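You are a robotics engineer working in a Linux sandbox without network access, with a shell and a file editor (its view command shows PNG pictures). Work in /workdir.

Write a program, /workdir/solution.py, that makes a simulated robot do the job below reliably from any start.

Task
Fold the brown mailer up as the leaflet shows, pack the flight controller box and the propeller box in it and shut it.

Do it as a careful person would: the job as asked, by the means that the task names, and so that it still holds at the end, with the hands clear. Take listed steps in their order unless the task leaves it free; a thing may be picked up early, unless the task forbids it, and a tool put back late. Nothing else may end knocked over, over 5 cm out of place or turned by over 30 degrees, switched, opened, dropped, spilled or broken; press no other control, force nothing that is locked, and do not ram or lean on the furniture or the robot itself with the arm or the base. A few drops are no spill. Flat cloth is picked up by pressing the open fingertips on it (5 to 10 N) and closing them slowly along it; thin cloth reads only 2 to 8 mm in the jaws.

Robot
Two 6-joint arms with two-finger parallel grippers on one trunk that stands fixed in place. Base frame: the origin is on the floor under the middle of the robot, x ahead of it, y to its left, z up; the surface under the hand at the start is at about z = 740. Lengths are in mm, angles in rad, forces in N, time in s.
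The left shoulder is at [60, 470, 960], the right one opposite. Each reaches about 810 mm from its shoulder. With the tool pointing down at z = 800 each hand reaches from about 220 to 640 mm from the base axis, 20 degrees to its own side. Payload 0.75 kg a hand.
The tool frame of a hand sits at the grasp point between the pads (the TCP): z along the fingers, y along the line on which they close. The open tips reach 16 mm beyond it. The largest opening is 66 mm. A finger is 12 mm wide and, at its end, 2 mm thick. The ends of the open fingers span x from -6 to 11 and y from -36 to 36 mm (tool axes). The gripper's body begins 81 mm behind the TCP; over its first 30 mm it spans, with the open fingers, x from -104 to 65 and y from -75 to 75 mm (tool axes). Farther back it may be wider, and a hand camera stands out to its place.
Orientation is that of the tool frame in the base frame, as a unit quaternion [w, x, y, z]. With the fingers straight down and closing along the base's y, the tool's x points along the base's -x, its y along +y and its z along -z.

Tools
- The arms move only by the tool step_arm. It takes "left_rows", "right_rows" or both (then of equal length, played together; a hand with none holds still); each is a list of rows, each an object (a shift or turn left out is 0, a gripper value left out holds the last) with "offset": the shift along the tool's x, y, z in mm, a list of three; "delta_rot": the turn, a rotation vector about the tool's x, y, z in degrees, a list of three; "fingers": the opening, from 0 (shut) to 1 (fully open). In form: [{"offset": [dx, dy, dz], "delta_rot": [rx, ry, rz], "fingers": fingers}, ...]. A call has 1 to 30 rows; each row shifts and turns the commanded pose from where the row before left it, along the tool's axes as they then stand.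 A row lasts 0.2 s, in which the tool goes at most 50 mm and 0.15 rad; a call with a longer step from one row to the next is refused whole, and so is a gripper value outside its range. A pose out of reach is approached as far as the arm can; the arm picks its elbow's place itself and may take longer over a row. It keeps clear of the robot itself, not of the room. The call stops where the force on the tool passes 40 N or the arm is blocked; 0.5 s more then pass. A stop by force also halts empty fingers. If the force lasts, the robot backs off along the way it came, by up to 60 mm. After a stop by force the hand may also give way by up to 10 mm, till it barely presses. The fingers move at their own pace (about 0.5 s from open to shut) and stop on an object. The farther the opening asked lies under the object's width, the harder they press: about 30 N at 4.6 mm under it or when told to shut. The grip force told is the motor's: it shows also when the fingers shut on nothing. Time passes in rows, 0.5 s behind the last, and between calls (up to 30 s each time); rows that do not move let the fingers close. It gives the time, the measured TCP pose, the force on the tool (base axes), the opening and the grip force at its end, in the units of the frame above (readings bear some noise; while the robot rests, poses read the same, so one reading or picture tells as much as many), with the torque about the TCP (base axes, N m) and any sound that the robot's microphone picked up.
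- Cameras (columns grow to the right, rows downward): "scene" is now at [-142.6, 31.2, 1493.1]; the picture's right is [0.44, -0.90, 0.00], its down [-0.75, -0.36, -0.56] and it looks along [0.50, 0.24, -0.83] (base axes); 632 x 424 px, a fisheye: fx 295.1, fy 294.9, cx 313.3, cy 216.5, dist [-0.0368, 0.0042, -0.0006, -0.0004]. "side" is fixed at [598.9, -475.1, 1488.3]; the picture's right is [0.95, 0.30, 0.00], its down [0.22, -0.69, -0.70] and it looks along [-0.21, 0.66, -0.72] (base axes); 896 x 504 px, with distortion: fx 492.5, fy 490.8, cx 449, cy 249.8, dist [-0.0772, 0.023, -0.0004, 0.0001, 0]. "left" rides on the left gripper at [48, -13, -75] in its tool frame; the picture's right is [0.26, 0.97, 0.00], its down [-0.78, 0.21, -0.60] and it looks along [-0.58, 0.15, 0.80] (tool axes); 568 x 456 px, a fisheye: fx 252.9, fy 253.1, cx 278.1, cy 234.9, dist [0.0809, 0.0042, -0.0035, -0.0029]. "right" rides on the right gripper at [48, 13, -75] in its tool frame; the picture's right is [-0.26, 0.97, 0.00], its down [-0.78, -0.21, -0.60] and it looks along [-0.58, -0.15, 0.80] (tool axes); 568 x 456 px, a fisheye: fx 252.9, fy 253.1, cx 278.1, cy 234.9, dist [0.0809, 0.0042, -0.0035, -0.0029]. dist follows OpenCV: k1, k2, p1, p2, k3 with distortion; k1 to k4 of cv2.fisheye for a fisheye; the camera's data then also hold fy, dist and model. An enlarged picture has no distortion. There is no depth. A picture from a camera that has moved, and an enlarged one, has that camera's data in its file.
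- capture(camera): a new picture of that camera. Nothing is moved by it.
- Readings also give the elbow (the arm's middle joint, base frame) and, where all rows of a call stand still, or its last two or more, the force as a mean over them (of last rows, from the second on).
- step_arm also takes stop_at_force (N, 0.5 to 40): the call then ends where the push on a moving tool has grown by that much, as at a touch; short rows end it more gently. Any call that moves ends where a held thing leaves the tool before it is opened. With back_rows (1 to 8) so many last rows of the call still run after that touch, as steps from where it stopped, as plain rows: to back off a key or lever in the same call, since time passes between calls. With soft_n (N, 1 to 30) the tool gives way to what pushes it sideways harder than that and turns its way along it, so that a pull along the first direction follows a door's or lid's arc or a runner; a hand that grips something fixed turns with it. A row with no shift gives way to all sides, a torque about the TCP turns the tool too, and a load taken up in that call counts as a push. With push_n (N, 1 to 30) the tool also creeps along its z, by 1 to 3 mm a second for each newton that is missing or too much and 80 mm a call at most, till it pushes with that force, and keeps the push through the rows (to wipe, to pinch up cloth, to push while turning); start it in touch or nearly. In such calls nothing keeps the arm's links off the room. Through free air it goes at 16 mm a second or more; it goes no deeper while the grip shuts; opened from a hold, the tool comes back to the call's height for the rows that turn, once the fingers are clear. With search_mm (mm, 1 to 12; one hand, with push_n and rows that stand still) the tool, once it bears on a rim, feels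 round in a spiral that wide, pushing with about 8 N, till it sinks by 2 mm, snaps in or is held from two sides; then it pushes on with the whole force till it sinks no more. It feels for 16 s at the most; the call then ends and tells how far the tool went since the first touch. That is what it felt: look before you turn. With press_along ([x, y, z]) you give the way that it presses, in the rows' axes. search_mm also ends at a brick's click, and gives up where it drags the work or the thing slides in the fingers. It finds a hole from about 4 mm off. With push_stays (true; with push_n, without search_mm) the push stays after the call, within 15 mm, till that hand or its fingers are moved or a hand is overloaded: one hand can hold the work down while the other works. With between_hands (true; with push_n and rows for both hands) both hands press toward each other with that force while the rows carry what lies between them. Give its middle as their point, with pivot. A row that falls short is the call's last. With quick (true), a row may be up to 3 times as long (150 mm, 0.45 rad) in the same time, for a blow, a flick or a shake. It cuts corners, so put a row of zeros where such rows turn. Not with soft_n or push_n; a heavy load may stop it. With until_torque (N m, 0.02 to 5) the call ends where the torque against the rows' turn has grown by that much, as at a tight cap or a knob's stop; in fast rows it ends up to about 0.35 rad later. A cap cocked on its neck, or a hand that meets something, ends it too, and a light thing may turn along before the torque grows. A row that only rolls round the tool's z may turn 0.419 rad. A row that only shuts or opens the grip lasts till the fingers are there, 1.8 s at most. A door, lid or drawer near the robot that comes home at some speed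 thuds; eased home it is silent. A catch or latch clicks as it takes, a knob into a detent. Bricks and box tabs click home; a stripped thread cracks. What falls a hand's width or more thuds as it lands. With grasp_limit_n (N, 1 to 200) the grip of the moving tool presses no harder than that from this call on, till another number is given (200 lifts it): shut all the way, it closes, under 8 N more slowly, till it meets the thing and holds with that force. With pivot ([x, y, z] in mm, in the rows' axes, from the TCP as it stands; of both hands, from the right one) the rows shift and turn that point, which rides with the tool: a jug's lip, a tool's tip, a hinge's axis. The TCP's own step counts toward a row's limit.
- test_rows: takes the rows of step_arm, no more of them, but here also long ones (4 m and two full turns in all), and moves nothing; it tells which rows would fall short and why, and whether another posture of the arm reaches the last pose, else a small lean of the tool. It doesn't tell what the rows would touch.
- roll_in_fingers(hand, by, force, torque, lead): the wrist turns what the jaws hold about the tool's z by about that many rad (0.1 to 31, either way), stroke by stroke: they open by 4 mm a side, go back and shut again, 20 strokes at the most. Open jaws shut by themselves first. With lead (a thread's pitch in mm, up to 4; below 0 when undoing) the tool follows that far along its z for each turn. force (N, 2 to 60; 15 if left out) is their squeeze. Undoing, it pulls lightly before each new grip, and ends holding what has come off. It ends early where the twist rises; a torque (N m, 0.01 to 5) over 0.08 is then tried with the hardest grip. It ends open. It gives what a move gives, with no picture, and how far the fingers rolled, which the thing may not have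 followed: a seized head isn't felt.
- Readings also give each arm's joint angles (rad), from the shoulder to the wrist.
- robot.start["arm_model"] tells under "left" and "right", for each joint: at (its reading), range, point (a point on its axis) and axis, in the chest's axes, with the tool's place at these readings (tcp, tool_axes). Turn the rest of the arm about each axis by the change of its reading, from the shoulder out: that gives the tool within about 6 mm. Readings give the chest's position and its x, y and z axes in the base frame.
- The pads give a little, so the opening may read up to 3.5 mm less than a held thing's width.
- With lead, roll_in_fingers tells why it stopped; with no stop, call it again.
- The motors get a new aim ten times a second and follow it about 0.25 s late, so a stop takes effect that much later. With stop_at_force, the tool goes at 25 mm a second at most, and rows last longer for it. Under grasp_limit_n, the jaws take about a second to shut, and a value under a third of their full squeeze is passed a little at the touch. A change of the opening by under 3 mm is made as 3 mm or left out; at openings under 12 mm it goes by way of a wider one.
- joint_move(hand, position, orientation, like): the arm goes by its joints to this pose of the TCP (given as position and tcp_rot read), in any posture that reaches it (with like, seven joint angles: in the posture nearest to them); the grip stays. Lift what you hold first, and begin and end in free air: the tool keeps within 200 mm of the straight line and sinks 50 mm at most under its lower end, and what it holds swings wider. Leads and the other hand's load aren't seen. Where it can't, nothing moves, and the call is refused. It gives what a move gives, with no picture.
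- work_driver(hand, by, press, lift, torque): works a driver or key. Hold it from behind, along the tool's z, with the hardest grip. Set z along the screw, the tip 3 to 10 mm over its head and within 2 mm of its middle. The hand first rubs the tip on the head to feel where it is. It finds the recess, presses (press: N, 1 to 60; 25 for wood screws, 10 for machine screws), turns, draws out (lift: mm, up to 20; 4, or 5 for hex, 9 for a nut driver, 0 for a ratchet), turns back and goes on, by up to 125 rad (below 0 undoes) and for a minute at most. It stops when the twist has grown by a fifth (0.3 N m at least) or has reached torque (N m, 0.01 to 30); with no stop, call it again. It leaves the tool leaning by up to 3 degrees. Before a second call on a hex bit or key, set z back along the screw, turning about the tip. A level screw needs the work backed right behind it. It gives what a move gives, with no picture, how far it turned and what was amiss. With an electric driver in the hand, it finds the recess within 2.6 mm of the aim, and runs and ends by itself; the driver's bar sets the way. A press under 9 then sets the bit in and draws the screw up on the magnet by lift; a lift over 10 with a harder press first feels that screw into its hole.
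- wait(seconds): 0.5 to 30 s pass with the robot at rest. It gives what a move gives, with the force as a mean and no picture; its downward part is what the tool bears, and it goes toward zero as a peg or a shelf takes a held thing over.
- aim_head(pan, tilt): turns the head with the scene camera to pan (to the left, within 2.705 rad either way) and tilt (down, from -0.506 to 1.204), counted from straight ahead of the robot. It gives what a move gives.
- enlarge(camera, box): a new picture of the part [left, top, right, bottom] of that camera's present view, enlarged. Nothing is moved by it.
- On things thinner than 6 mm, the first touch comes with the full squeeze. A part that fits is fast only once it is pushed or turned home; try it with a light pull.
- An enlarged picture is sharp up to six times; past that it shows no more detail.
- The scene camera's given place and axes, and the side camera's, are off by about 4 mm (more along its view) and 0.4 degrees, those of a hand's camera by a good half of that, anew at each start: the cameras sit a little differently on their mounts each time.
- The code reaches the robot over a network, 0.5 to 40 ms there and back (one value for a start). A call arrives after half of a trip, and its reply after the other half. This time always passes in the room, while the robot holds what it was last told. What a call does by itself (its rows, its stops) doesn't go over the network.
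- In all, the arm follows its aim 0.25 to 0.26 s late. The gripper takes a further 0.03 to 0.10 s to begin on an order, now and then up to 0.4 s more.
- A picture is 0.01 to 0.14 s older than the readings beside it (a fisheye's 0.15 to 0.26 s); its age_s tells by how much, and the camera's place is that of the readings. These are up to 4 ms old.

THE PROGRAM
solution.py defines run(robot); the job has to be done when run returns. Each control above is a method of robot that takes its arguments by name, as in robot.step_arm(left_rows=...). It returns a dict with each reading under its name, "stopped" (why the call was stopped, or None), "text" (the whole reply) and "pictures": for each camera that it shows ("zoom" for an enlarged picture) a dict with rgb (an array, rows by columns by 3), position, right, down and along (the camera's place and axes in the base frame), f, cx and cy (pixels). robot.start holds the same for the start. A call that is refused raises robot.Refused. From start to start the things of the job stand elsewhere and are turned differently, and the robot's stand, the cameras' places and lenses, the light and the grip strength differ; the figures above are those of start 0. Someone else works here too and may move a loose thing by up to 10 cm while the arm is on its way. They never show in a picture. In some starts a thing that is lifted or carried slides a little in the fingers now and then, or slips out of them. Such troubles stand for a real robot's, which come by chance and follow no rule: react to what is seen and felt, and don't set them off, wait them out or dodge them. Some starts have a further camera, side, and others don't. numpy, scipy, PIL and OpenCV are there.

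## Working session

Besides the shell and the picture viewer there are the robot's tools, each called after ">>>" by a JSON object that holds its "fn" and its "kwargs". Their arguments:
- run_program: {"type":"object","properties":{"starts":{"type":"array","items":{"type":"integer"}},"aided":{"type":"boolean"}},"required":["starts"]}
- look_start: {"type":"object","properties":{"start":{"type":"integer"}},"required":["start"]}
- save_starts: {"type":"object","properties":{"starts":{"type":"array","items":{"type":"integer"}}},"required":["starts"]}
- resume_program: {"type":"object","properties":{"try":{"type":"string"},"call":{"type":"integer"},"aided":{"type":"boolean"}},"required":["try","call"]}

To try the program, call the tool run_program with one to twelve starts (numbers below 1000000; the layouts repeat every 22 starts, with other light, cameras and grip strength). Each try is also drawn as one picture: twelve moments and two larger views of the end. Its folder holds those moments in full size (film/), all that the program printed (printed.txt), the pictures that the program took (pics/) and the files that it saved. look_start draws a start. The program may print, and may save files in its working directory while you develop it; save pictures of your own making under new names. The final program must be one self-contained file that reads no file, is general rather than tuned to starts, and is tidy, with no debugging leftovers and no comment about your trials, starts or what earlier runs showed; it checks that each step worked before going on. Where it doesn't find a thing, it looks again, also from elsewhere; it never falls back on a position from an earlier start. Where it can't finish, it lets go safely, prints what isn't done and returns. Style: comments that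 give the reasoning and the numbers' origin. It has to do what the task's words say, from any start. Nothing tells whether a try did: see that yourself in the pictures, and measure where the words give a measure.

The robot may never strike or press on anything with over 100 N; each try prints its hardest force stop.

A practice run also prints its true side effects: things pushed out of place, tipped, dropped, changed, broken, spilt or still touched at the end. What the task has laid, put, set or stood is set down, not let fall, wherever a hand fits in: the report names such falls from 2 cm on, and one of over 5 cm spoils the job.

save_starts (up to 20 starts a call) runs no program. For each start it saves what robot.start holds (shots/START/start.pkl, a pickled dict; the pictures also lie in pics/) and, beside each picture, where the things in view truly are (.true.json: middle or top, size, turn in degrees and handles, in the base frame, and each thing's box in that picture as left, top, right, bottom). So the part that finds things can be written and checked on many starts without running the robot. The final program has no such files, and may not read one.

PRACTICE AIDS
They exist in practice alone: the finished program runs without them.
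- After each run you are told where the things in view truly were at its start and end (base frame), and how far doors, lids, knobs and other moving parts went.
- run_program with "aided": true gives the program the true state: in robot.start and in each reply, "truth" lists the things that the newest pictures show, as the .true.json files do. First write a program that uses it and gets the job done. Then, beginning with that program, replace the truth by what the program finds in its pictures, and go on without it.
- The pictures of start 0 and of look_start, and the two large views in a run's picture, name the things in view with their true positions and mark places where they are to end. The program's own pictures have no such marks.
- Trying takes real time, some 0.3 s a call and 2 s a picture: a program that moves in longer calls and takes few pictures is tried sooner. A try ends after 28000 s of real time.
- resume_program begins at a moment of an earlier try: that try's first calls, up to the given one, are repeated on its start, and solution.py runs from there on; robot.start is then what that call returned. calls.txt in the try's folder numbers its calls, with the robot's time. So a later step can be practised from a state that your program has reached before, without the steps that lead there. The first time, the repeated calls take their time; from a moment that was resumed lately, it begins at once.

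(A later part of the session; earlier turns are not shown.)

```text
truly, at the end (base frame, mm): brown mailer middle [377.0, 67.0, 741.0], turned -95.0 degrees; flight controller box middle [372.0, 38.0, 752.0], turned -4.0 degrees; brown mailer inside top [381.0, 67.0, 743.0], turned -95.0 degrees; propeller box middle [383.0, 100.0, 752.0], turned 174.0 degrees; small red pack middle [298.0, -295.0, 749.0], turned -87.0 degrees; small white pack middle [298.0, -347.0, 749.0], turned -94.0 degrees; small blue pack middle [378.0, -295.0, 749.0], turned -92.0 degrees; small red pack middle [378.0, -347.0, 749.0], turned -93.0 degrees; small blue pack middle [298.0, -243.0, 749.0], turned -88.0 degrees; small white pack middle [378.0, -243.0, 749.0], turned -86.0 degrees; pack caddy middle [501.0, -295.0, 745.0], turned -90.0 degrees; brown mailer right wall top middle [370.0, -23.0, 805.0], turned to 80.8 degrees (shut 90.0, open 0.0); brown mailer right outer wall middle [369.0, -26.0, 773.0], turned to 89.6 degrees (shut 90.0, open 0.0); brown mailer right inner wall middle [370.0, -19.0, 775.0], turned to 98.4 degrees (shut 90.0, open 0.0); brown mailer right back ear middle [400.0, -25.0, 771.0], turned to 89.5 degrees (shut 90.0, open 0.0); brown mailer right lid wing middle [371.0, -13.0, 779.0], turned to 95.2 degrees (shut 90.0, open 0.0)
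truly, parts that move: brown mailer front wall turns from 90 (shut) to 0 (open) degrees: 0 at the start, 0 to 149.9 on the way, 89.2 at the end; brown mailer right front ear turns from 90 (shut) to 0 (open) degrees: -0 at the start, -40.6 to 172 on the way, 89.5 at the end; brown mailer left back ear turns from 90 (shut) to 0 (open) degrees: 0 at the start, -75 to 171.5 on the way, 89.5 at the end; brown mailer left front ear turns from 90 (shut) to 0 (open) degrees: -0 at the start, -34.5 to 172 on the way, 89.5 at the end; brown mailer left lid wing turns from 90 (shut) to 0 (open) degrees: 0 at the start, -10.8 to 172 on the way, 95.3 at the end; brown mailer left wall top turns from 90 (shut) to 0 (open) degrees: 0 at the start, 0 to 97.9 on the way, 81.1 at the end; brown mailer left outer wall turns from 90 (shut) to 0 (open) degrees: -0 at the start, -2.7 to 90.5 on the way, 89.6 at the end; brown mailer left inner wall turns from 90 (shut) to 0 (open) degrees: 0 at the start, 0 to 108.4 on the way, 98.2 at the end
moving the flight controller box: the flight controller box is not in the fingers

start 21: the program ran to its end; ended at 969 s after 450 calls; force stops 0; side effects: none; picture: runs/052_start21/film.png
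truly, at the start (base frame, mm): brown mailer middle [344.0, 130.0, 741.0], turned -83.0 degrees; flight controller box middle [377.0, -171.0, 749.0], turned -123.0 degrees; brown mailer inside top [348.0, 130.0, 743.0], turned -83.0 degrees; propeller box middle [488.0, 363.0, 749.0], turned 87.0 degrees; brown mailer right inner wall middle [367.0, -63.0, 741.0], turned to 0.0 degrees (shut 90.0, open 0.0); brown mailer right wall top middle [363.0, -29.0, 741.0], turned to 0.0 degrees (shut 90.0, open 0.0); brown mailer right outer wall middle [359.0, 6.0, 741.0], turned to -0.0 degrees (shut 90.0, open 0.0); brown mailer right front ear middle [272.0, 5.0, 741.0], turned to -0.0 degrees (shut 90.0, open 0.0); brown mailer left back ear middle [417.0, 254.0, 741.0], turned to 0.0 degrees (shut 90.0, open 0.0); brown mailer left lid wing middle [505.0, 255.0, 741.0], turned to 0.0 degrees (shut 90.0, open 0.0); brown mailer right back ear middle [444.0, 26.0, 741.0], turned to 0.0 degrees (shut 90.0, open 0.0); brown mailer left inner wall middle [321.0, 322.0, 741.0], turned to 0.0 degrees (shut 90.0, open 0.0); brown mailer left wall top middle [325.0, 288.0, 741.0], turned to 0.0 degrees (shut 90.0, open 0.0); brown mailer left outer wall middle [329.0, 254.0, 741.0], turned to -0.0 degrees (shut 90.0, open 0.0); small white pack middle [328.0, -243.0, 749.0], turned -86.0 degrees; small blue pack middle [248.0, -243.0, 749.0], turned -88.0 degrees
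truly, at the end (base frame, mm): brown mailer middle [370.0, 62.0, 741.0], turned -93.0 degrees; flight controller box middle [370.0, 33.0, 752.0], turned 176.0 degrees; brown mailer inside top [374.0, 62.0, 743.0], turned -93.0 degrees; propeller box middle [371.0, 99.0, 752.0], turned -4.0 degrees; small red pack middle [328.0, -347.0, 749.0], turned -93.0 degrees; small blue pack middle [328.0, -295.0, 749.0], turned -92.0 degrees; small white pack middle [248.0, -347.0, 749.0], turned -94.0 degrees; small red pack middle [248.0, -295.0, 749.0], turned -87.0 degrees; small white pack middle [328.0, -243.0, 749.0], turned -86.0 degrees; small blue pack middle [248.0, -243.0, 749.0], turned -88.0 degrees; pack caddy middle [451.0, -295.0, 745.0], turned -90.0 degrees; brown mailer right wall top middle [365.0, -28.0, 805.0], turned to 82.0 degrees (shut 90.0, open 0.0); brown mailer right outer wall middle [365.0, -31.0, 773.0], turned to 89.6 degrees (shut 90.0, open 0.0); brown mailer right front ear middle [334.0, -26.0, 772.0], turned to 89.5 degrees (shut 90.0, open 0.0); brown mailer right inner wall middle [366.0, -24.0, 774.0], turned to 97.3 degrees (shut 90.0, open 0.0); brown mailer right lid wing middle [367.0, -18.0, 779.0], turned to 95.1 degrees (shut 90.0, open 0.0)
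truly, parts that move: brown mailer right inner wall turns from 90 (shut) to 0 (open) degrees: 0 at the start, 0 to 110.3 on the way, 97.3 at the end; brown mailer right wall top turns from 90 (shut) to 0 (open) degrees: 0 at the start, 0 to 98.8 on the way, 82 at the end; brown mailer right outer wall turns from 90 (shut) to 0 (open) degrees: -0 at the start, -0.1 to 90.4 on the way, 89.6 at the end; brown mailer right front ear turns from 90 (shut) to 0 (open) degrees: -0 at the start, -39.4 to 172 on the way, 89.5 at the end; brown mailer left back ear turns from 90 (shut) to 0 (open) degrees: 0 at the start, -71.2 to 168.6 on the way, 89.5 at the end; brown mailer left lid wing turns from 90 (shut) to 0 (open) degrees: 0 at the start, -12 to 172 on the way, 95.3 at the end; brown mailer right back ear turns from 90 (shut) to 0 (open) degrees: 0 at the start, -71.2 to 167.2 on the way, 89.5 at the end; brown mailer left inner wall turns from 90 (shut) to 0 (open) degrees: 0 at the start, -0.1 to 110.7 on the way, 98.1 at the end

start 27: the program ran to its end; ended at 1036 s after 489 calls; force stops 0; side effects: none; picture: runs/052_start27/film.png
truly, at the start (base frame, mm): brown mailer middle [362.0, 214.0, 741.0], turned -67.0 degrees; flight controller box middle [316.0, -116.0, 749.0], turned 43.0 degrees; brown mailer inside top [365.0, 216.0, 743.0], turned -67.0 degrees; propeller box middle [320.0, 501.0, 749.0], turned -87.0 degrees; brown mailer right front ear middle [327.0, 74.0, 741.0], turned to -0.0 degrees (shut 90.0, open 0.0); brown mailer front wall middle [281.0, 180.0, 741.0], turned to 0.0 degrees (shut 90.0, open 0.0); brown mailer right outer wall middle [411.0, 99.0, 741.0], turned to -0.0 degrees (shut 90.0, open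 0.0); brown mailer right wall top middle [424.0, 67.0, 741.0], turned to 0.0 degrees (shut 90.0, open 0.0); brown mailer right inner wall middle [438.0, 35.0, 741.0], turned to 0.0 degrees (shut 90.0, open 0.0); brown mailer left wall top middle [299.0, 361.0, 741.0], turned to 0.0 degrees (shut 90.0, open 0.0); brown mailer left back ear middle [396.0, 354.0, 741.0], turned to 0.0 degrees (shut 90.0, open 0.0); brown mailer left inner wall middle [286.0, 393.0, 741.0], turned to 0.0 degrees (shut 90.0, open 0.0); brown mailer left outer wall middle [313.0, 329.0, 741.0], turned to -0.0 degrees (shut 90.0, open 0.0); brown mailer left lid wing middle [481.0, 379.0, 741.0], turned to 0.0 degrees (shut 90.0, open 0.0); brown mailer left front ear middle [237.0, 286.0, 741.0], turned to -0.0 degrees (shut 90.0, open 0.0); brown mailer back wall middle [443.0, 249.0, 741.0], turned to -0.0 degrees (shut 90.0, open 0.0)
truly, at the end (base frame, mm): brown mailer middle [374.0, 60.0, 741.0], turned -95.0 degrees; flight controller box middle [371.0, 30.0, 752.0], turned -6.0 degrees; brown mailer inside top [378.0, 60.0, 743.0], turned -95.0 degrees; propeller box middle [380.0, 97.0, 752.0], turned 174.0 degrees; small white pack middle [298.0, -297.0, 749.0], turned -94.0 degrees; small red pack middle [378.0, -297.0, 749.0], turned -93.0 degrees; small red pack middle [298.0, -245.0, 749.0], turned -87.0 degrees; small blue pack middle [378.0, -245.0, 749.0], turned -92.0 degrees; small blue pack middle [298.0, -193.0, 749.0], turned -88.0 degrees; small white pack middle [378.0, -193.0, 749.0], turned -86.0 degrees; pack caddy middle [501.0, -245.0, 745.0], turned -90.0 degrees; brown mailer right wall top middle [366.0, -30.0, 805.0], turned to 81.2 degrees (shut 90.0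, open 0.0); brown mailer right outer wall middle [366.0, -33.0, 773.0], turned to 89.6 degrees (shut 90.0, open 0.0); brown mailer right inner wall middle [367.0, -26.0, 775.0], turned to 98.1 degrees (shut 90.0, open 0.0); brown mailer right back ear middle [397.0, -32.0, 771.0], turned to 89.5 degrees (shut 90.0, open 0.0); brown mailer right lid wing middle [368.0, -20.0, 779.0], turned to 95.6 degrees (shut 90.0, open 0.0)
truly, parts that move: brown mailer right front ear turns from 90 (shut) to 0 (open) degrees: -0 at the start, -39 to 172 on the way, 89.5 at the end; brown mailer front wall turns from 90 (shut) to 0 (open) degrees: 0 at the start, 0 to 149.6 on the way, 89.2 at the end; brown mailer right outer wall turns from 90 (shut) to 0 (open) degrees: -0 at the start, -0.1 to 90.5 on the way, 89.6 at the end; brown mailer right wall top turns from 90 (shut) to 0 (open) degrees: 0 at the start, -0.4 to 98.9 on the way, 81.2 at the end; brown mailer right inner wall turns from 90 (shut) to 0 (open) degrees: 0 at the start, 0 to 110.9 on the way, 98.1 at the end; brown mailer left wall top turns from 90 (shut) to 0 (open) degrees: 0 at the start, 0 to 96.8 on the way, 80.9 at the end; brown mailer left back ear turns from 90 (shut) to 0 (open) degrees: 0 at the start, -73.7 to 170.3 on the way, 89.5 at the end; brown mailer left inner wall turns from 90 (shut) to 0 (open) degrees: 0 at the start, -0.1 to 101.7 on the way, 98.4 at the end

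start 31: the program ran to its end; ended at 1097 s after 510 calls; force stops 1, the hardest at 40 N; side effects: none; picture: runs/052_start31/film.png
truly, at the start (base frame, mm): brown mailer middle [384.0, 177.0, 741.0], turned -46.0 degrees; flight controller box middle [392.0, -68.0, 749.0], turned -66.0 degrees; brown mailer inside top [387.0, 180.0, 743.0], turned -46.0 degrees; propeller box middle [307.0, 442.0, 749.0], turned 31.0 degrees; brown mailer front wall middle [322.0, 116.0, 741.0], turned to 0.0 degrees (shut 90.0, open 0.0); brown mailer right front ear middle [402.0, 35.0, 741.0], turned to -0.0 degrees (shut 90.0, open 0.0); brown mailer left front ear middle [242.0, 199.0, 741.0], turned to -0.0 degrees (shut 90.0, open 0.0); brown mailer right outer wall middle [472.0, 88.0, 741.0], turned to -0.0 degrees (shut 90.0, open 0.0); brown mailer right wall top middle [496.0, 63.0, 741.0], turned to 0.0 degrees (shut 90.0, open 0.0); brown mailer left back ear middle [366.0, 320.0, 741.0], turned to 0.0 degrees (shut 90.0, open 0.0); brown mailer left lid wing middle [436.0, 375.0, 741.0], turned to 0.0 degrees (shut 90.0, open 0.0); brown mailer right inner wall middle [520.0, 38.0, 741.0], turned to 0.0 degrees (shut 90.0, open 0.0); brown mailer left inner wall middle [249.0, 317.0, 741.0], turned to 0.0 degrees (shut 90.0, open 0.0); brown mailer left outer wall middle [297.0, 267.0, 741.0], turned to -0.0 degrees (shut 90.0, open 0.0); brown mailer left wall top middle [273.0, 292.0, 741.0], turned to -0.0 degrees (shut 90.0, open 0.0); small blue pack middle [298.0, -243.0, 749.0], turned -88.0 degrees
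truly, at the end (base frame, mm): brown mailer middle [365.0, 69.0, 741.0], turned -92.0 degrees; flight controller box middle [364.0, 41.0, 752.0], turned -1.0 degrees; brown mailer inside top [369.0, 69.0, 743.0], turned -92.0 degrees; propeller box middle [367.0, 106.0, 752.0], turned 178.0 degrees; small red pack middle [298.0, -295.0, 749.0], turned -87.0 degrees; small white pack middle [298.0, -347.0, 749.0], turned -94.0 degrees; small blue pack middle [378.0, -295.0, 749.0], turned -92.0 degrees; small red pack middle [378.0, -347.0, 749.0], turned -93.0 degrees; small blue pack middle [298.0, -243.0, 749.0], turned -88.0 degrees; small white pack middle [378.0, -243.0, 749.0], turned -86.0 degrees; pack caddy middle [501.0, -295.0, 745.0], turned -90.0 degrees; brown mailer right wall top middle [362.0, -21.0, 805.0], turned to 82.7 degrees (shut 90.0, open 0.0); brown mailer right outer wall middle [362.0, -25.0, 773.0], turned to 89.6 degrees (shut 90.0, open 0.0); brown mailer right front ear middle [331.0, -20.0, 772.0], turned to 89.5 degrees (shut 90.0, open 0.0); brown mailer right inner wall middle [362.0, -17.0, 774.0], turned to 96.6 degrees (shut 90.0, open 0.0); brown mailer right lid wing middle [364.0, -11.0, 779.0], turned to 94.7 degrees (shut 90.0, open 0.0)
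truly, parts that move: brown mailer front wall turns from 90 (shut) to 0 (open) degrees: 0 at the start, 0 to 150.6 on the way, 89.3 at the end; brown mailer right front ear turns from 90 (shut) to 0 (open) degrees: -0 at the start, -43.2 to 172 on the way, 89.5 at the end; brown mailer left front ear turns from 90 (shut) to 0 (open) degrees: -0 at the start, -39.1 to 172 on the way, 89.5 at the end; brown mailer right outer wall turns from 90 (shut) to 0 (open) degrees: -0 at the start, -0.1 to 90.5 on the way, 89.6 at the end; brown mailer right wall top turns from 90 (shut) to 0 (open) degrees: 0 at the start, 0 to 98.8 on the way, 82.7 at the end; brown mailer left back ear turns from 90 (shut) to 0 (open) degrees: 0 at the start, -74.1 to 172 on the way, 89.5 at the end; brown mailer left lid wing turns from 90 (shut) to 0 (open) degrees: 0 at the start, -17.9 to 172 on the way, 95 at the end; brown mailer right inner wall turns from 90 (shut) to 0 (open) degrees: 0 at the start, -0.1 to 102.9 on the way, 96.6 at the end
raising the front wall: stopped in row 6 (left hand): the force on the tool passed its limit at 40 N (the readings are from after the stop); the commanded pose is now the measured one
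```

```bash
cd /workdir && cp -r src bak/src_0600 && wc -l src/* && cat dev/l.sh dev/v.sh && for k in 2 4 6 8 10 11 15 17 18 21 27 31; do echo "== $k"; grep -a "\[end\]" runs/052_start$k/log.txt | tail -1 | cut -c1-260; done
```

```text
    7 src/_head.txt
   71 src/a_geom.py
  220 src/b_arm.py
   95 src/c_card.py
  330 src/d_eyes.py
   66 src/d_find.py
  236 src/e_work.py
  290 src/f_fold.py
  205 src/f_pack.py
  171 src/g_lid.py
   27 src/z_run.py
 1718 total
#!/bin/bash
# l.sh RUN [from-pattern] : logs of all starts of a run
for d in /workdir/runs/$1_*; do echo "--- $(basename $d)"; sed -n "/${2:-.}/,\$p" $d/log.txt | grep -v '^  File\|^    \|^Traceback\|^$\|^lag' | cut -c1-${3:-250}; done; date
#!/bin/bash
# v.sh RUNDIR [from] [to]: compact log
sed -n "/${2:-.}/,/${3:-NEVER}/p" /workdir/runs/$1/log.txt | grep -v '^lag\|^carry\|^hold\|^box' | sed -E 's/ (L|R)(FE|BE|O)=(89|90)//g; s/ (L|R)(T=81|I=99)//g; s/front=(89|90) back=(89|90|91) //' | awk '/^look/{printf "%s", $0; next} /^      true/{sub(/^ +/," || "); printf "%s", $0; if ((getline)>0) {if ($0 ~ /^wing/) print " >> " $0; else if ($0 ~ /^look/) printf "\n%s", $0; else print "\n" $0}; next} {print}' | cut -c1-${4:-200}
== 2
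[end] M[387.0, 58.0, 741.0] y-94.0 t0 RW=96 
== 4
[end] M[374.0, 68.0, 741.0] y-94.0 t0  
== 6
[end] M[350.0, 50.0, 741.0] y-92.0 t0 RW=98 
== 8
[end] M[364.0, 66.0, 741.0] y-91.0 t0 RI=97 RW=95 
== 10
[end] M[366.0, 45.0, 741.0] y-96.0 t0 RI=97 
== 11
== 15
[end] M[388.0, 61.0, 741.0] y-92.0 t0 RW=96 
== 17
== 18
[end] M[377.0, 67.0, 741.0] y-95.0 t0  
== 21
[end] M[370.0, 62.0, 741.0] y-93.0 t0 RI=97 RW=95 
== 27
[end] M[374.0, 60.0, 741.0] y-95.0 t0  
== 31
[end] M[365.0, 69.0, 741.0] y-92.0 t0 RT=83 RI=97 RW=95 
```

```bash
cd /workdir && cat src/e_work.py
```

```text
# ---------------------------------------------------------------------------------------------
# Working on the mailer. Places are given in its frame and written for the right hand; the left
# hand mirrors them. A stance is (azimuth, lean, spin) as in attitude().
# ---------------------------------------------------------------------------------------------
# Both hands reach all of the blank here, and it stays on the table and clear of the battery packs.
HOME = Mailer(372, 84, -90)
TRAY_HOME = Mailer(373, 68, -90)            # the tray is narrower, and the right hand has to reach into it
AWAY = (400, -50, 240), (-30, 10, -90)      # where a hand waits, out of the head camera's view
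LOOKOUT = (200, -20, 200), (0, 25, -90)      # from here a hand's camera sees all of the mailer
BESIDE = (235, 0, 120)                      # here a hand can turn any way without touching the standing lid
# Poses from which the hand cameras see the blank with all joints of the wrist turned differently.
SURVEY = (((150, 0, 120), (-30, 5, 0)), ((110, -10, 65), (-20, 35, 85)), ((130, 60, 90), (10, 30, 40)),
          ((120, 20, 75), (-70, 25, -90)), ((110, 40, 70), (15, 48, -100)), ((110, 90, 80), (-35, 25, -150)))
ON_SIDE_PANEL, ASTRIDE_WALL = (0, 20, -90), (-86, 22, -85)      # stances that clear the standing walls and lid
# Places on the blank, well inside a panel, where a fingertip can press.
PRESS_SPOTS = np.array([(side * x, y, 0.0) for side in (-1, 1) for x, y in (
    (125, -25), (125, 0), (125, 25), (192, 0), (60, 0), (0, -85), (60, -88), (0, 88), (60, 88), (0, 170), (50, 170))])


class Worker:
    def __init__(self, hands, eyes):
        self.hands, self.eyes = hands, eyes
        self.left, self.right = self.arms = hands.left, hands.right
        self.short = 0.0                    # how far short of HOME the flat blank has to stay
        self.locked = []                    # the arms on whose side the wall has clicked home

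    @property
    def mailer(self):
        return self.eyes.mailer

    def at(self, arm, place, stance, gap=0.0, force=(0, 0, 0), finger=0, frame=None):
        """A waypoint. With finger = +1 or -1, place is that of the fingertip on that side of the tool's
        y axis, not of the middle between the two."""
        mirror = vec(arm.side, 1, 1)
        axes = attitude(*stance) if isinstance(stance, tuple) else stance
        place = np.array(place, float) - finger * axes[:, 1] * gap / 2
        axes = mirror[:, None] * axes * vec(1, arm.side, 1)
        return (frame or self.mailer).pose(place * mirror, axes, gap, np.array(force, float) * mirror)

    def tip(self, arm, finger=0):
        """Where the hand, or one fingertip, truly is, in the terms of at()."""
        place, axes = self.hands.where(arm)
        mirror = vec(arm.side, 1, 1)
        return self.mailer.local(place + finger * arm.side * axes[:, 1] * self.hands.gap(arm) / 2) * mirror

    def go(self, arm, path, step=32.0, free=False):
        return self.hands.move({arm: path}, step, trim=[arm] if free else [])

    def stance_now(self, arm):
        """The tool axes that the hand was last told, in the terms of at()."""
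        return vec(arm.side, 1, 1)[:, None] * (self.mailer.axes.T @ arm.true_pose(arm.q)[1]) * vec(1, arm.side, 1)

    def leave(self, arm, *places):
        """Draw the hand back by way of these places to its own side, without turning it."""
        axes, gap = self.stance_now(arm), self.hands.gap(arm)
        self.go(arm, [self.at(arm, place, axes, gap) for place in (*places, BESIDE)], 24, free=True)

    def come(self, arm, stance, gap, *places):
        """Turn the hand while it is beside the mailer, then bring it in by way of these places."""
        self.go(arm, [self.at(arm, place, stance, gap) for place in (BESIDE, *places)], 28, free=True)

    def go_away(self, *arms):
        self.hands.move({arm: [self.at(arm, *AWAY, OPEN, frame=HOME)] for arm in arms}, trim=arms)

    def draw_back(self):
        """After a snag the hands let go of the card, back out along their fingers and go aside."""
        for arm in sorted(self.arms, key=lambda arm: -arm.force[2]) if self.mailer else ():     # a holding hand goes last
            (place, axes), gap = self.hands.where(arm), min(OPEN, self.hands.gap(arm) + 8)
            if self.tip(arm)[0] > 300:
                continue
            way = [Pose(place - back * axes[:, 2] + 0.2 * back * Z, axes, gap) for back in (0, 10, 40, 70, 95)]
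            for _ in range(3):
                try:
                    self.go(arm, [pose for pose in way if arm.joints_for(pose.place, axes) is not None] or way, 10)
                    self.go(arm, [Pose(*self.hands.where(arm))], free=True)
                    self.go(arm, [self.at(arm, (*BESIDE[:2], max(BESIDE[2], self.tip(arm)[2])), AWAY[1], gap)], 20, free=True)
                    break
                except Snag:
                    way = way[2:] or way
        self.go_away(*self.arms)

    def look(self, expected=None):
        """Look at the mailer with the head camera, and if need be again with the hands away or from a hand."""
        for elsewhere in (None, None, self.right, self.left):
            try:
                if elsewhere:
                    self.go(elsewhere, [self.at(elsewhere, *LOOKOUT, OPEN, frame=HOME)], free=True)
                    self.hands.wait(0.6)
                self.eyes.look(expected, elsewhere and self.eyes.hand_view(elsewhere))
                return
            except Snag:
                self.go_away(*self.arms)
        raise Trouble("the mailer is no longer seen")

    def attempt(self, what, step, expected):
        """Take a step and look at the creases that it works on."""
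        trace("--", what)
        self.align()
        try:
            expected = step() or expected
        except Snag as snag:
            print(f"{what}: {snag}")
            trace("SNAG", snag)
            check("snag")
            self.draw_back()
        self.look(expected)

    def persist(self, what, step, expected, done, tries=3):
        """Take a step again until it is seen to be done."""
        for _ in range(tries):
            if not done(self.mailer.angles):
                self.attempt(what, step, expected)
        if not done(self.mailer.angles):
            raise Trouble(f"{what} did not work in {tries} tries")

    def survey(self):
        """Find the blank and calibrate both arms on it."""
        for _ in range(3):
            self.go_away(*self.arms)
            if not self.eyes.find_blank():
                continue
            views = [self.eyes.head_view(self.mailer.origin + self.mailer.axes @ vec(0, 70, 0), 250)]
            for place, stance in SURVEY:
                self.hands.move({arm: [self.at(arm, place, stance, OPEN, frame=HOME)] for arm in self.arms},
                                trim=self.arms)
                self.hands.wait(0.6)        # the arm settles, and a picture is up to 0.26 s old
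                views += [self.eyes.hand_view(arm) for arm in self.arms]
            if self.eyes.calibrate(views):
                return
        raise Trouble("the flat mailer was not found")

    def align(self):
        """Bring the mailer home. The blank slides to within a few mm; the tray is dragged less exactly."""
        near, square = (15, 7) if self.locked else (9, 3)
        home = TRAY_HOME if len(self.locked) == 2 else HOME
        for _ in range(9):
            start, angles = self.mailer, self.mailer.angles
            flat = angles["back"] < 20
            shift, swing = home.origin - flat * self.short * X - start.origin, wrap(home.heading - start.heading)
            trace("align", shift, swing)
            if np.linalg.norm(shift) < near and abs(swing) < square:
                return
            if angles["flap"] > 20 or not self.locked and max(angles["left outer"], angles["right outer"]) > 10:
                return                      # there is nothing to take it by
            part = shift * 90 / max(90, np.linalg.norm(shift)), np.clip(swing, -30, 30)
            try:
                if self.locked:
                    self.drag(self.locked[0], *part)
                else:
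                    self.slide(*part)
            except Snag as snag:
                print(f"moving the mailer: {snag}")
                trace("SNAG", snag)
                self.draw_back()
            self.go_away(*self.arms)
            self.look()
            stuck = (start.origin + shift - self.mailer.origin)[0] > 6
            if flat and stuck and np.linalg.norm(shift) < 40 and abs(swing) < 10:   # the flap has met the leaflet's stand
                self.short = min(30, HOME.origin[0] - self.mailer.origin[0])
        if np.linalg.norm(shift) > 30 or abs(swing) > 10:
            raise Trouble("the mailer does not slide into reach")

    def slide(self, shift, swing):
        """Rubber grips card better than card grips the table, so the blank follows two fingertips that press
        on it far apart. Once a wall stands they press on the side panels."""
        start, left, right = self.mailer, self.left, self.right
        flat = start.angles["back"] < 20

        def carried(spot, share):
            return start.origin + share * shift + spot @ about(Z, start.heading + share * swing).T

        def footing(arm):
            """A spot to press on, and the tool's axes, that are within easy reach all the way."""
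            wish = vec(385, 105 - 140 * arm.side, TABLE)
            nearest = sorted(PRESS_SPOTS, key=lambda spot: np.linalg.norm(carried(spot, 0.5) - wish))
            for spot in nearest[:3] if flat else [145 * arm.side * X]:
                for lean in (28, 18, 8) if flat else (20, 35, 48):
                    axes = attitude(-120 * arm.side, lean, 180) if flat else self.at(arm, Z, (0, lean, -90)).axes
                    if all(arm.joints_for(carried(spot, share) + height * Z, axes, 0.1) is not None
                           for share in (0, 0.5, 1) for height in (0, 80)):
                        return spot, axes
            raise Snag(f"the {arm.name} hand finds nothing to press on")

        footings = {arm: footing(arm) for arm in self.arms}

        def poses(share, height, lead=dict.fromkeys(self.arms, 0), rows=1):
            return {arm: [Pose(carried(spot, share) + height * Z + lead[arm], axes, 0)] * rows
                    for arm, (spot, axes) in footings.items()}

        def behind(share):
            return {arm: (path[0].place - self.hands.where(arm)[0]) * (X + Y) for arm, path in poses(share, 0).items()}

        if not flat:
            self.hands.move({arm: [self.at(arm, BESIDE, ON_SIDE_PANEL)] for arm in self.arms}, trim=self.arms)
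        self.hands.move(poses(0, 60))
        self.hands.move(poses(0, 10), 16, trim=self.arms)
        self.hands.move(poses(0, 10, rows=7), push_n=6)
        landed, lead = behind(0), dict.fromkeys(self.arms, 0)
        self.hands.move(poses(0.5, 10), 4, push_n=6)
        # The soft arms trail by up to 25 mm. They are led on until they have made that up, but for what
        # would only stretch the card, and are eased before they lift.
        for _ in range(4):
            self.hands.move(poses(1, 10, lead, rows=2), 4, push_n=6)
            lag = {arm: now - landed[arm] for arm, now in behind(1).items()}
            across = unit(carried(footings[left][0], 1) - carried(footings[right][0], 1))
            lag = {arm: lag[arm] + arm.side * across * (across @ (lag[left] - lag[right])) / 2 for arm in lag}
            trace("lag", lag[left], lag[right])
            lead = {arm: np.clip(lead[arm] + lag[arm], -35, 35) for arm in lag}
            if max(map(np.linalg.norm, lag.values())) < 2.5 or any(
                    arm.joints_for(path[0].place, path[0].axes, 0.03) is None for arm, path in poses(1, 10, lead).items()):
                break
        self.hands.move(poses(1, 10), 8, push_n=6)
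        self.hands.move(poses(1, 80), 12, trim=self.arms)
        self.eyes.mailer = Mailer(*(start.origin + shift)[:2], start.heading + swing, start.angles)

    def drag(self, arm, shift, swing):
        """Take the mailer by a locked side wall and draw it over the table."""
        start, grip, stance = self.mailer, (EAR_X, -10, 42), (-90, 22, -90)
        self.come(arm, stance, 40, (150, -10, 100), (EAR_X, -10, 90))
        self.go(arm, [self.at(arm, grip, stance, 40)], 10)
        self.hands.move({arm: [self.at(arm, grip, stance)] * 6}, grasp_limit_n=30)
        self.eyes.mailer = Mailer(*(start.origin + shift)[:2], start.heading + swing, start.angles)
        self.go(arm, [self.at(arm, grip, stance)], 5)
        self.go(arm, [self.at(arm, grip, stance, 40)] * 4)
        self.leave(arm, (EAR_X, -10, 90), (150, -10, 100))

    def hold(self, arm, x, y, stance, gap=0, newtons=18, level=CARD):
        """Press the card down with the fingertips, which hover 10 mm over the spot."""
        self.go(arm, [self.at(arm, (x, y, level + 1), stance, gap, (0, 0, -8))], 5)
        touch = self.tip(arm)
        trace("hold", touch)
        if abs(touch[2] - level - 1) > 5:
            raise Snag("the holding hand did not come down on the card")
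        self.go(arm, [self.at(arm, touch, stance, gap, -newtons * Z)])
```

```bash
cd /workdir && cat src/f_fold.py
```

```text
PRYING = (0, 11, -90)                       # the lean keeps the inner finger off the card
CREASE_MOMENT = 0.95                        # N mm per mm of length that a crease takes while it is folded
SPATULA = (0, 60, -90)                      # low enough for the lower finger to slip under a pried panel

# The left hand folds the front and the back wall, in stances that go by the wall's angle. The right one holds
# the blank: its stance, its opening, its way in and the spot where it presses. One fingertip keeps the blank
# from turning only if it stands roughly in line with the push.
Wall = namedtuple("Wall", "name end stances holding span way_in spot")
# The lid goes on from the back wall, so there the hand turns along and keeps it between its fingers.
BACK = Wall("back", 1, {0: SPATULA, 25: (3, 71, -68), 60: (9, 77, -28), 100: (33, 63, 28), 130: (55, 49, 50), 165: (60, 47, 51)},
            (-72, 39, 42), 0, [(170, -20, 80), (50, -15, 45)], (20, -20))
FRONT = Wall("front", -1, {0: SPATULA, 30: (-12, 64, -125), 60: (-22, 58, -158), 125: (-25, 56, -160), 160: (-26, 51, -161)},
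             (-86, 20, 94), 56, [(170, 5, 100), (45, 5, 90)], (38, 34))


class Folder(Worker):
    """The folding steps. A crease springs back by four tenths of the angle that it was bent to, so
    walls and ears are folded nearly flat for a few seconds and then stand square by themselves."""

    def __init__(self, hands, eyes):
        super().__init__(hands, eyes)
        self.pried = Counter()

    def pry(self, arm, crease, reach, degrees):
        """Raise a flat panel, which ends `reach` mm beyond its crease. No finger gets under
        it, so the outer fingertip stands on the table, pushes against the panel's edge and takes it along by
        friction. Too light a foot climbs the edge, too heavy a one sticks to the table: attempts differ."""
        down, push = ((3, 7), (5, 9), (2, 6), (7, 11))[self.pried[arm, reach] % 4]
        self.pried[arm, reach] += 1

        def pose(radius, angle, force, lift=0.0):
            return self.at(arm, crease + radius * (X * cos(angle) + Z * sin(angle)) + lift * Z, PRYING, 50, force, -1)

        self.go(arm, [pose(reach + 8, 0, 0 * Z, 40), pose(reach + 8, 0, 0 * Z, 11)], 16, free=True)
        self.go(arm, [pose(reach + 8, 0, -4 * Z)], 4)
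        crease = vec(crease[0], crease[1], self.tip(arm, -1)[2])
        self.go(arm, [pose(reach + 8, 0, -down * Z - 2 * X), pose(reach, 0, -down * Z - push * X)], 3)
        trace("edge", crease[2], self.tip(arm, -1) - reach * X - crease)
        radius = self.tip(arm, -1)[0] - crease[0]
        self.go(arm, [pose(radius, a, Z - np.interp(degrees - a, (-6, 12), (0, 5)) * (X * cos(a) + Z * sin(a)))
                      for a in (0, 3, *np.linspace(8, degrees, 8))], 7)
        self.go(arm, [pose(reach + 22, a, 0 * Z) for a in (degrees - 5, 25)], 16, free=True)

    def behind(self, wall, angle, x, radius, load=0):
        """The left hand's lower finger behind the wall. Past 134 degrees the ears' roots bear on the base."""
        along, inward = vec(0, wall.end * cos(angle), sin(angle)), vec(0, -wall.end * sin(angle), cos(angle))
        place = vec(x, wall.end * WALL_Y, 0) + radius * along + np.interp(angle, (0, 45), (2, -2)) * inward
        gap = OPEN if wall is BACK else np.interp(angle, (100, 130), (OPEN, 30))
        force = CREASE_MOMENT * 180 / radius * inward - np.interp(angle, (125, 158), (0, 13)) * Z
        return self.at(self.left, place, blend(angle, wall.stances), gap, load * force, finger=-1)

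    def swing(self, wall, start, stop, x, radius, loads):
        count = int(abs(stop - start) / 9) + 2
        self.go(self.left, [self.behind(wall, angle, x, radius, load) for angle, load
                            in zip(np.linspace(start, stop, count), np.linspace(*loads, count))], 12)

    def hold_blank(self, wall, spot):
        """The right hand comes in, or steps over from where it holds, and presses on this spot."""
        arm = self.right
        if arm.force.any():
            self.go(arm, [self.at(arm, (*place, 16), wall.holding, wall.span) for place in (self.tip(arm)[:2], spot)], 16, free=True)
        else:
            self.come(arm, wall.holding, wall.span, *wall.way_in, (*spot, 13))
        self.hold(arm, *spot, wall.holding, wall.span)

    def leave_blank(self, wall):
        self.leave(self.left)
        self.leave(self.right, (*self.tip(self.right)[:2], 13), *wall.way_in[::-1])

    def pry_handle(self, handle, crease, reach):
        """A finger would wedge under the wall itself. So a small panel on it is pried up as a handle."""
        self.come(self.left, PRYING, 50)
        for _ in range(5):
            if self.mailer.angles[handle] <= 10:
                self.pry(self.left, crease, reach, 50)
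                self.go(self.left, [self.at(self.left, (180, crease[1], 40), PRYING, 50, finger=-1)], 20, free=True)
                self.eyes.look({handle: 15})
        if self.mailer.angles[handle] <= 10:
            raise Snag(f"the {handle} does not come off the table")

    def slip_under(self, *places):
        poses = [self.at(self.left, place, SPATULA, OPEN, finger=-1) for place in places]
        self.go(self.left, poses[:1], 20, free=True)
        self.go(self.left, poses[1:], 8)

    def lift_back_wall(self):
        """Lift the lid by its wing until it is upright, after which the back wall stays ajar."""
        self.hold_blank(BACK, (70, 145))
        self.pry_handle("left wing", vec(WING_X, 176, 0), WING_END - WING_X)
        self.hold_blank(BACK, vec(*BACK.spot) + (0, 6 + self.short))
        self.slip_under((160, 180, 14), (145, 180, 5), (108, 180, 5), (92, 180, 7), (74, 180, 13))
        check("in")
        self.swing(BACK, 8, 96, 74, 123, (1, 1))
        check("96")
        self.swing(BACK, 85, 40, 78, 123, (0.5, 0))
        self.go(self.left, [self.behind(BACK, 36, 175, 123)], 16, free=True)
        self.leave_blank(BACK)

    def lift_front_wall(self):
        """Lift the front wall by its ear and get the finger behind it. Returns the finger's angle there."""
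        self.hold_blank(FRONT, (38, 2))
        self.pry_handle("left front ear", vec(EAR_X, -76, 0), EAR_END - EAR_X)
        self.slip_under((160, -100, 14), (150, -100, 5), (125, -104, 5), (100, -107, 6), (76, -108, 7))
        self.swing(FRONT, 10, 80, 79, 53, (1, 1))
        check("75")
        self.swing(FRONT, 70, 20, 82, 53, (0.5, 0))
        # The pried ear would dig into the card beside the base like a pawl, so it is bent back flat.
        self.go(self.left, [self.behind(FRONT, *spot) for spot in ((15, 170, 53), (80, 170, 42), (80, 130, 42))], 16, free=True)
        self.go(self.left, [self.behind(FRONT, angle, 130, 38, -0.4) for angle in (60, 45, 30, 15, 6, 6)], 8)
        self.go(self.left, [self.behind(FRONT, *spot) for spot in ((35, 140, 40), (35, 170, 45), (8, 170, 53))], 16, free=True)
        self.go(self.left, [self.behind(FRONT, 8, 110, 53), self.behind(FRONT, 12, 66, 53)], 10, free=True)
        self.hold_blank(FRONT, FRONT.spot)
        return 12

    def fold_wall(self, wall, radius):
        """Fold the wall over, with the finger this far from its crease, and hold it while the crease settles."""
        ajar = min(self.mailer.angles[wall.name] - 12, 58)
        if ajar < 10:
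            ajar = self.lift_front_wall()
        else:
            self.hold_blank(wall, wall.spot)
            self.come(self.left, blend(ajar, wall.stances), OPEN)
            self.go(self.left, [self.behind(wall, ajar, x, radius) for x in (185, 66)], 16, free=True)
        check("behind")
        self.swing(wall, ajar + 8, 110, 66, radius, (0.6, 1))
        check("110")
        self.swing(wall, 115, 158, 66, radius, (1, 1))
        self.hands.wait(20 if wall is BACK else 10)
        check("158")
        self.swing(wall, 150, 75, 66, radius, (0.7, 0))
        self.go(self.left, [self.behind(wall, 70, 190, radius)])
        self.leave_blank(wall)

    def raise_walls(self):
        self.persist("lifting the back wall", self.lift_back_wall, {"back": 42, "lid": 2, "left wing": 20},
                     lambda angles: angles["back"] > 22)
        D.stage("lift")
        # The lid's weight pulls the back wall outward. Under 85 degrees its ears would keep the side walls from locking.
        for radius in (57, 59, 61):
            if 22 < self.mailer.angles["back"] < 86:
                self.attempt("raising the back wall", lambda: self.fold_wall(BACK, radius), {"back": 88, "lid": -20, "left wing": 20})
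        if self.mailer.angles["back"] < 75:
            raise Trouble("the back wall does not stay up")
        D.stage("back")
        self.persist("raising the front wall", lambda: self.fold_wall(FRONT, 53),
                     {"front": 88, "left front ear": -12, "right front ear": -20}, lambda angles: angles["front"] > 78)

    def fold_ear(self, arm, wall):
        """Shut fingers come in low from the side and take the ear round until it nearly meets its wall."""
        end = 1 if wall == "back" else -1
        stances = {"back": {20: (8, 56, -22), 95: (-3, 51, -19), 170: (-20, 55, -33)},
                   "front": {-45: (3, 56, -35), 20: (-8, 56, -35), 95: (0, 51, -25), 170: (21, 55, -19)}}[wall]
        height = 22                         # low down, where the wall gives least
        root = vec(EAR_X, end * (WALL_Y + height / np.tan(np.radians(max(60, self.mailer.angles[wall])))), height)

        def pose(angle, radius=42, load=0, lift=0):
            along, inward = vec(cos(angle), -end * sin(angle), 0), vec(-sin(angle), -end * cos(angle), 0)
            place = root + radius * along + np.interp(angle, (90, 150), (-4, 0)) * inward + lift * Z
            return self.at(arm, place, blend(angle, stances), 0, load * CREASE_MOMENT * 58 / radius * inward)

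        start = -60 if wall == "back" else -45      # folding the wall over has bent its ears back by up to 45 and 25 degrees
        self.go(arm, [pose(10, 72, lift=20), pose(-25, 72, lift=14), pose(start, 66, lift=8), pose(start, lift=6)], 20, free=True)
        self.go(arm, [pose(angle, load=1) for angle in np.linspace(start + 15, 170, 21)], 10)
        self.hands.wait(1)
        self.go(arm, [pose(angle) for angle in (150, 130, 110, 90, 70)] + [pose(40, 60), pose(25, 72, lift=20)], 14)

    def fold_ears_on(self, arm):
        holder, beside = self.hands.other(arm), ON_SIDE_PANEL
        self.come(holder, beside, 0, (180, 0, 35), (140, 0, 13))
        self.hold(holder, 140, 0, beside, newtons=20)
        self.come(arm, (8, 56, -22), 0, (190, 50, 50))
        for wall in ("back", "front"):
            if self.mailer.angles[f"{arm.name} {wall} ear"] < 78:
                self.fold_ear(arm, wall)
        self.leave(arm)
        if arm is self.left:
            self.stand_walls(arm)
        self.leave(holder, (143, 0, 15), (180, 0, 35))

    def fold_ears(self):
        for arm in (self.right, self.left):
            ears = {f"{arm.name} {wall} ear": 92 for wall in ("back", "front")}
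            wanted = dict.fromkeys(ears, 78) | ({"back": 82, "front": 82} if arm is self.left else {})
            self.persist(f"folding the {arm.name} ears in", lambda: self.fold_ears_on(arm),
                         {"front": 86, "back": 86} | ears, lambda angles: all(angles[c] >= wanted[c] for c in wanted))

    def stand_walls(self, arm):
        """A worked crease stays anywhere within 17 degrees, and folding the ears has pushed the walls to
        the outer end of that range. There the ears would stand in the way of the side walls' tops."""
        stance, lid = (18, 56, -20), self.mailer.angles["lid"]

        def behind_lid(back, x=76):
            place = vec(x, WALL_Y + 3, 0) + HEIGHT * vec(0, cos(back), sin(back)) + 50 * vec(0, cos(back + lid), sin(back + lid))
            return self.at(arm, place, stance)

        self.come(arm, stance, 0)
        self.go(arm, [behind_lid(58, 170), behind_lid(58)], 20, free=True)
        self.go(arm, [behind_lid(back) for back in (70, 82, 92, 92)], 10)
        check("stand")
        self.go(arm, [behind_lid(78), behind_lid(70, 170)], 10)
        self.leave(arm)
        self.come(arm, PRYING, 0, (110, -92, 90))
        self.go(arm, [self.at(arm, (60, y, z), PRYING) for y, z in ((-92, 80), (-92, 48), (-59, 48), (-59, 48), (-72, 48), (-75, 90))], 10)
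        self.leave(arm, (150, -60, 110))

    def roll_side(self, arm):
        """Raise the outer wall, roll the inner one over the ears and pinch the two together."""
        holder, holding = self.hands.other(arm), (0, 8, 55)
        stances = {65: (8, 50, -90), 110: (8, 45, -90), 150: (3, 35, -90), 180: (-25, 21, -90), 210: (-66, 21, -89),
                   240: (-82, 22, -88), 270: ASTRIDE_WALL}
        clicks = self.hands.clicks
        self.come(holder, holding, 0, (170, -15, 100), (40, -15, 90), (40, -10, 13))
        self.hold(holder, 40, -10, holding, newtons=17)

        def pose(angle, finger, radius=42, load=1):
            """A fingertip behind the inner wall, which has turned by this angle in all."""
            outer, stance = np.clip(angle - 35, 0, 90), blend(angle, stances)
            place = vec(SIDE_X, 0, CARD / 2)
            for length, toward in ((HEIGHT, outer), (INNER_X - TOP_X, (outer + angle) / 2), (radius, angle), (2, angle - 90)):
                place += length * vec(cos(toward), 0, sin(toward))
            lever = radius + np.interp(angle, (190, 220), (INNER_X - TOP_X, 0))
            force = load * (1.2 if outer < 90 else CREASE_MOMENT * 108 / lever) * vec(-sin(angle), 0, cos(angle))
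            behind_wall = (place[0] - SIDE_X - np.interp(angle, (170, 200), (16, 3))) / attitude(*stance)[0, 1]
            return self.at(arm, place, stance, OPEN if angle < 130 else min(OPEN, behind_wall), force, finger)

        def bent():
            return self.mailer.angles[arm.name + " inner"] + self.mailer.angles[arm.name + " top"]

        # The wall's top has two creases, and the first to give goes on giving. A finger that starts close to
        # them and slides away from them loads the outer one more, which has to be folded first.
        radii = {70: (28,), 115: (16,), 190: (31,), 232: (51,), 265: (35,)}
        self.come(arm, PRYING, 50)
        if self.mailer.angles[arm.name + " outer"] < 18:
            for _ in range(5):
                self.pry(arm, vec((TOP_X + INNER_X) / 2, 0, 0), INNER_END - (TOP_X + INNER_X) / 2, 62)
                self.go(arm, [self.at(arm, (265, 0, 45), PRYING, 50, finger=-1)], 20, free=True)
                self.eyes.look({arm.name + " inner": 15})
                if bent() > 8:
                    break
            # The outer finger slips under the pried wall and lifts the whole side. It comes down only
            # just beyond the wall's edge, since other things lie close by.
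            self.go(arm, [pose(22, -1, 84, 0), pose(14, -1, 76, 0)], 20, free=True)
            self.go(arm, [pose(8, -1, 70, 0), pose(8, -1, 52, 0)] + [pose(angle, -1) for angle in range(16, 127, 10)], 9)
            check("126")
            self.go(arm, [pose(angle, -1, 42, 0) for angle in (105, 85, 65, 48)] + [pose(40, -1, 95, 0)], 16)
        if bent() > 70:
            # A rolled wall has sprung open again. The outer finger stands it up, and the hand turns about that finger.
            self.go(arm, [self.at(arm, (x, 0, z), SPATULA, OPEN, finger=-1) for x, z in ((235, 100), (175, 32))], 20, free=True)
            self.go(arm, [self.at(arm, (x, 0, z), SPATULA, OPEN, finger=-1) for x, z in ((120, 31), (104, 36), (94, 44))]
                    + [self.at(arm, (95, 0, 44), (-8, 40, -90), 40, finger=-1)], 9)
            self.go(arm, [pose(angle, 1, radius) for angle, radius in ((220, 33), (226, 42), (232, 51))], 5)
        else:
            # Now the inner finger rolls it, while the outer one keeps the outer wall from springing back.
            self.go(arm, [self.at(arm, (x, 0, z), stances[65], OPEN, finger=1) for x, z in ((235, 130), (235, 80), (200, 78))], 20, free=True)
            self.go(arm, [pose(angle, 1, *blend(angle, radii)) for angle in range(70, 191, 10)], 9)
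            check("190")
            self.go(arm, [pose(angle, 1, *blend(angle, radii)) for angle in range(197, 233, 7)], 5)
        check("232")
        self.go(arm, [pose(angle, 1, *blend(angle, radii)) for angle in range(235, 266, 5)], 3)
        check("265")

        def pinch(height, gap, push=0):
            return self.at(arm, (EAR_X, 0, height), stances[270], gap, -push * Z)

        for push in (14, 20, 26):
            self.hands.move({arm: [pinch(33, 0)] * 5}, grasp_limit_n=30)
            self.hands.move({arm: [pinch(33, 0), pinch(28, 0, push - 2), pinch(16, 0, push)]}, 3, grasp_limit_n=push / 2 + 2)
            check("down")
            self.hands.move({arm: [pinch(20, 0), pinch(20, 24), pinch(20, 24)]}, grasp_limit_n=30)
            if self.hands.clicks >= clicks + 2:
                break
            self.go(arm, [pinch(33, 18)], 8)
        self.leave(arm, (EAR_X, -10, 90), (150, -20, 110))
        self.leave(holder, (40, -10, 15), (40, -15, 90), (170, -15, 100))
        if self.hands.clicks == clicks:
            raise Snag("the tabs did not click")
        self.locked.append(arm)
        self.eyes.fix({f"{arm.name} {part}": angle for part, angle in
                       (("top", 81), ("inner", 99), ("front ear", 90), ("back ear", 90))})
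        return {arm.name + " outer": 90}

    def roll_sides(self):
        for arm in self.arms:
            outer, top, inner = (f"{arm.name} {part}" for part in ("outer", "top", "inner"))
            self.persist(f"locking the {arm.name} side wall", lambda: self.roll_side(arm),
                         {outer: 45, inner: 50, top: 40}, lambda angles: arm in self.locked and angles[outer] > 80, tries=4)
            self.eyes.fix({outer: 90, "front": 89.5, "back": 89.5})
            D.stage("roll_" + arm.name)
```

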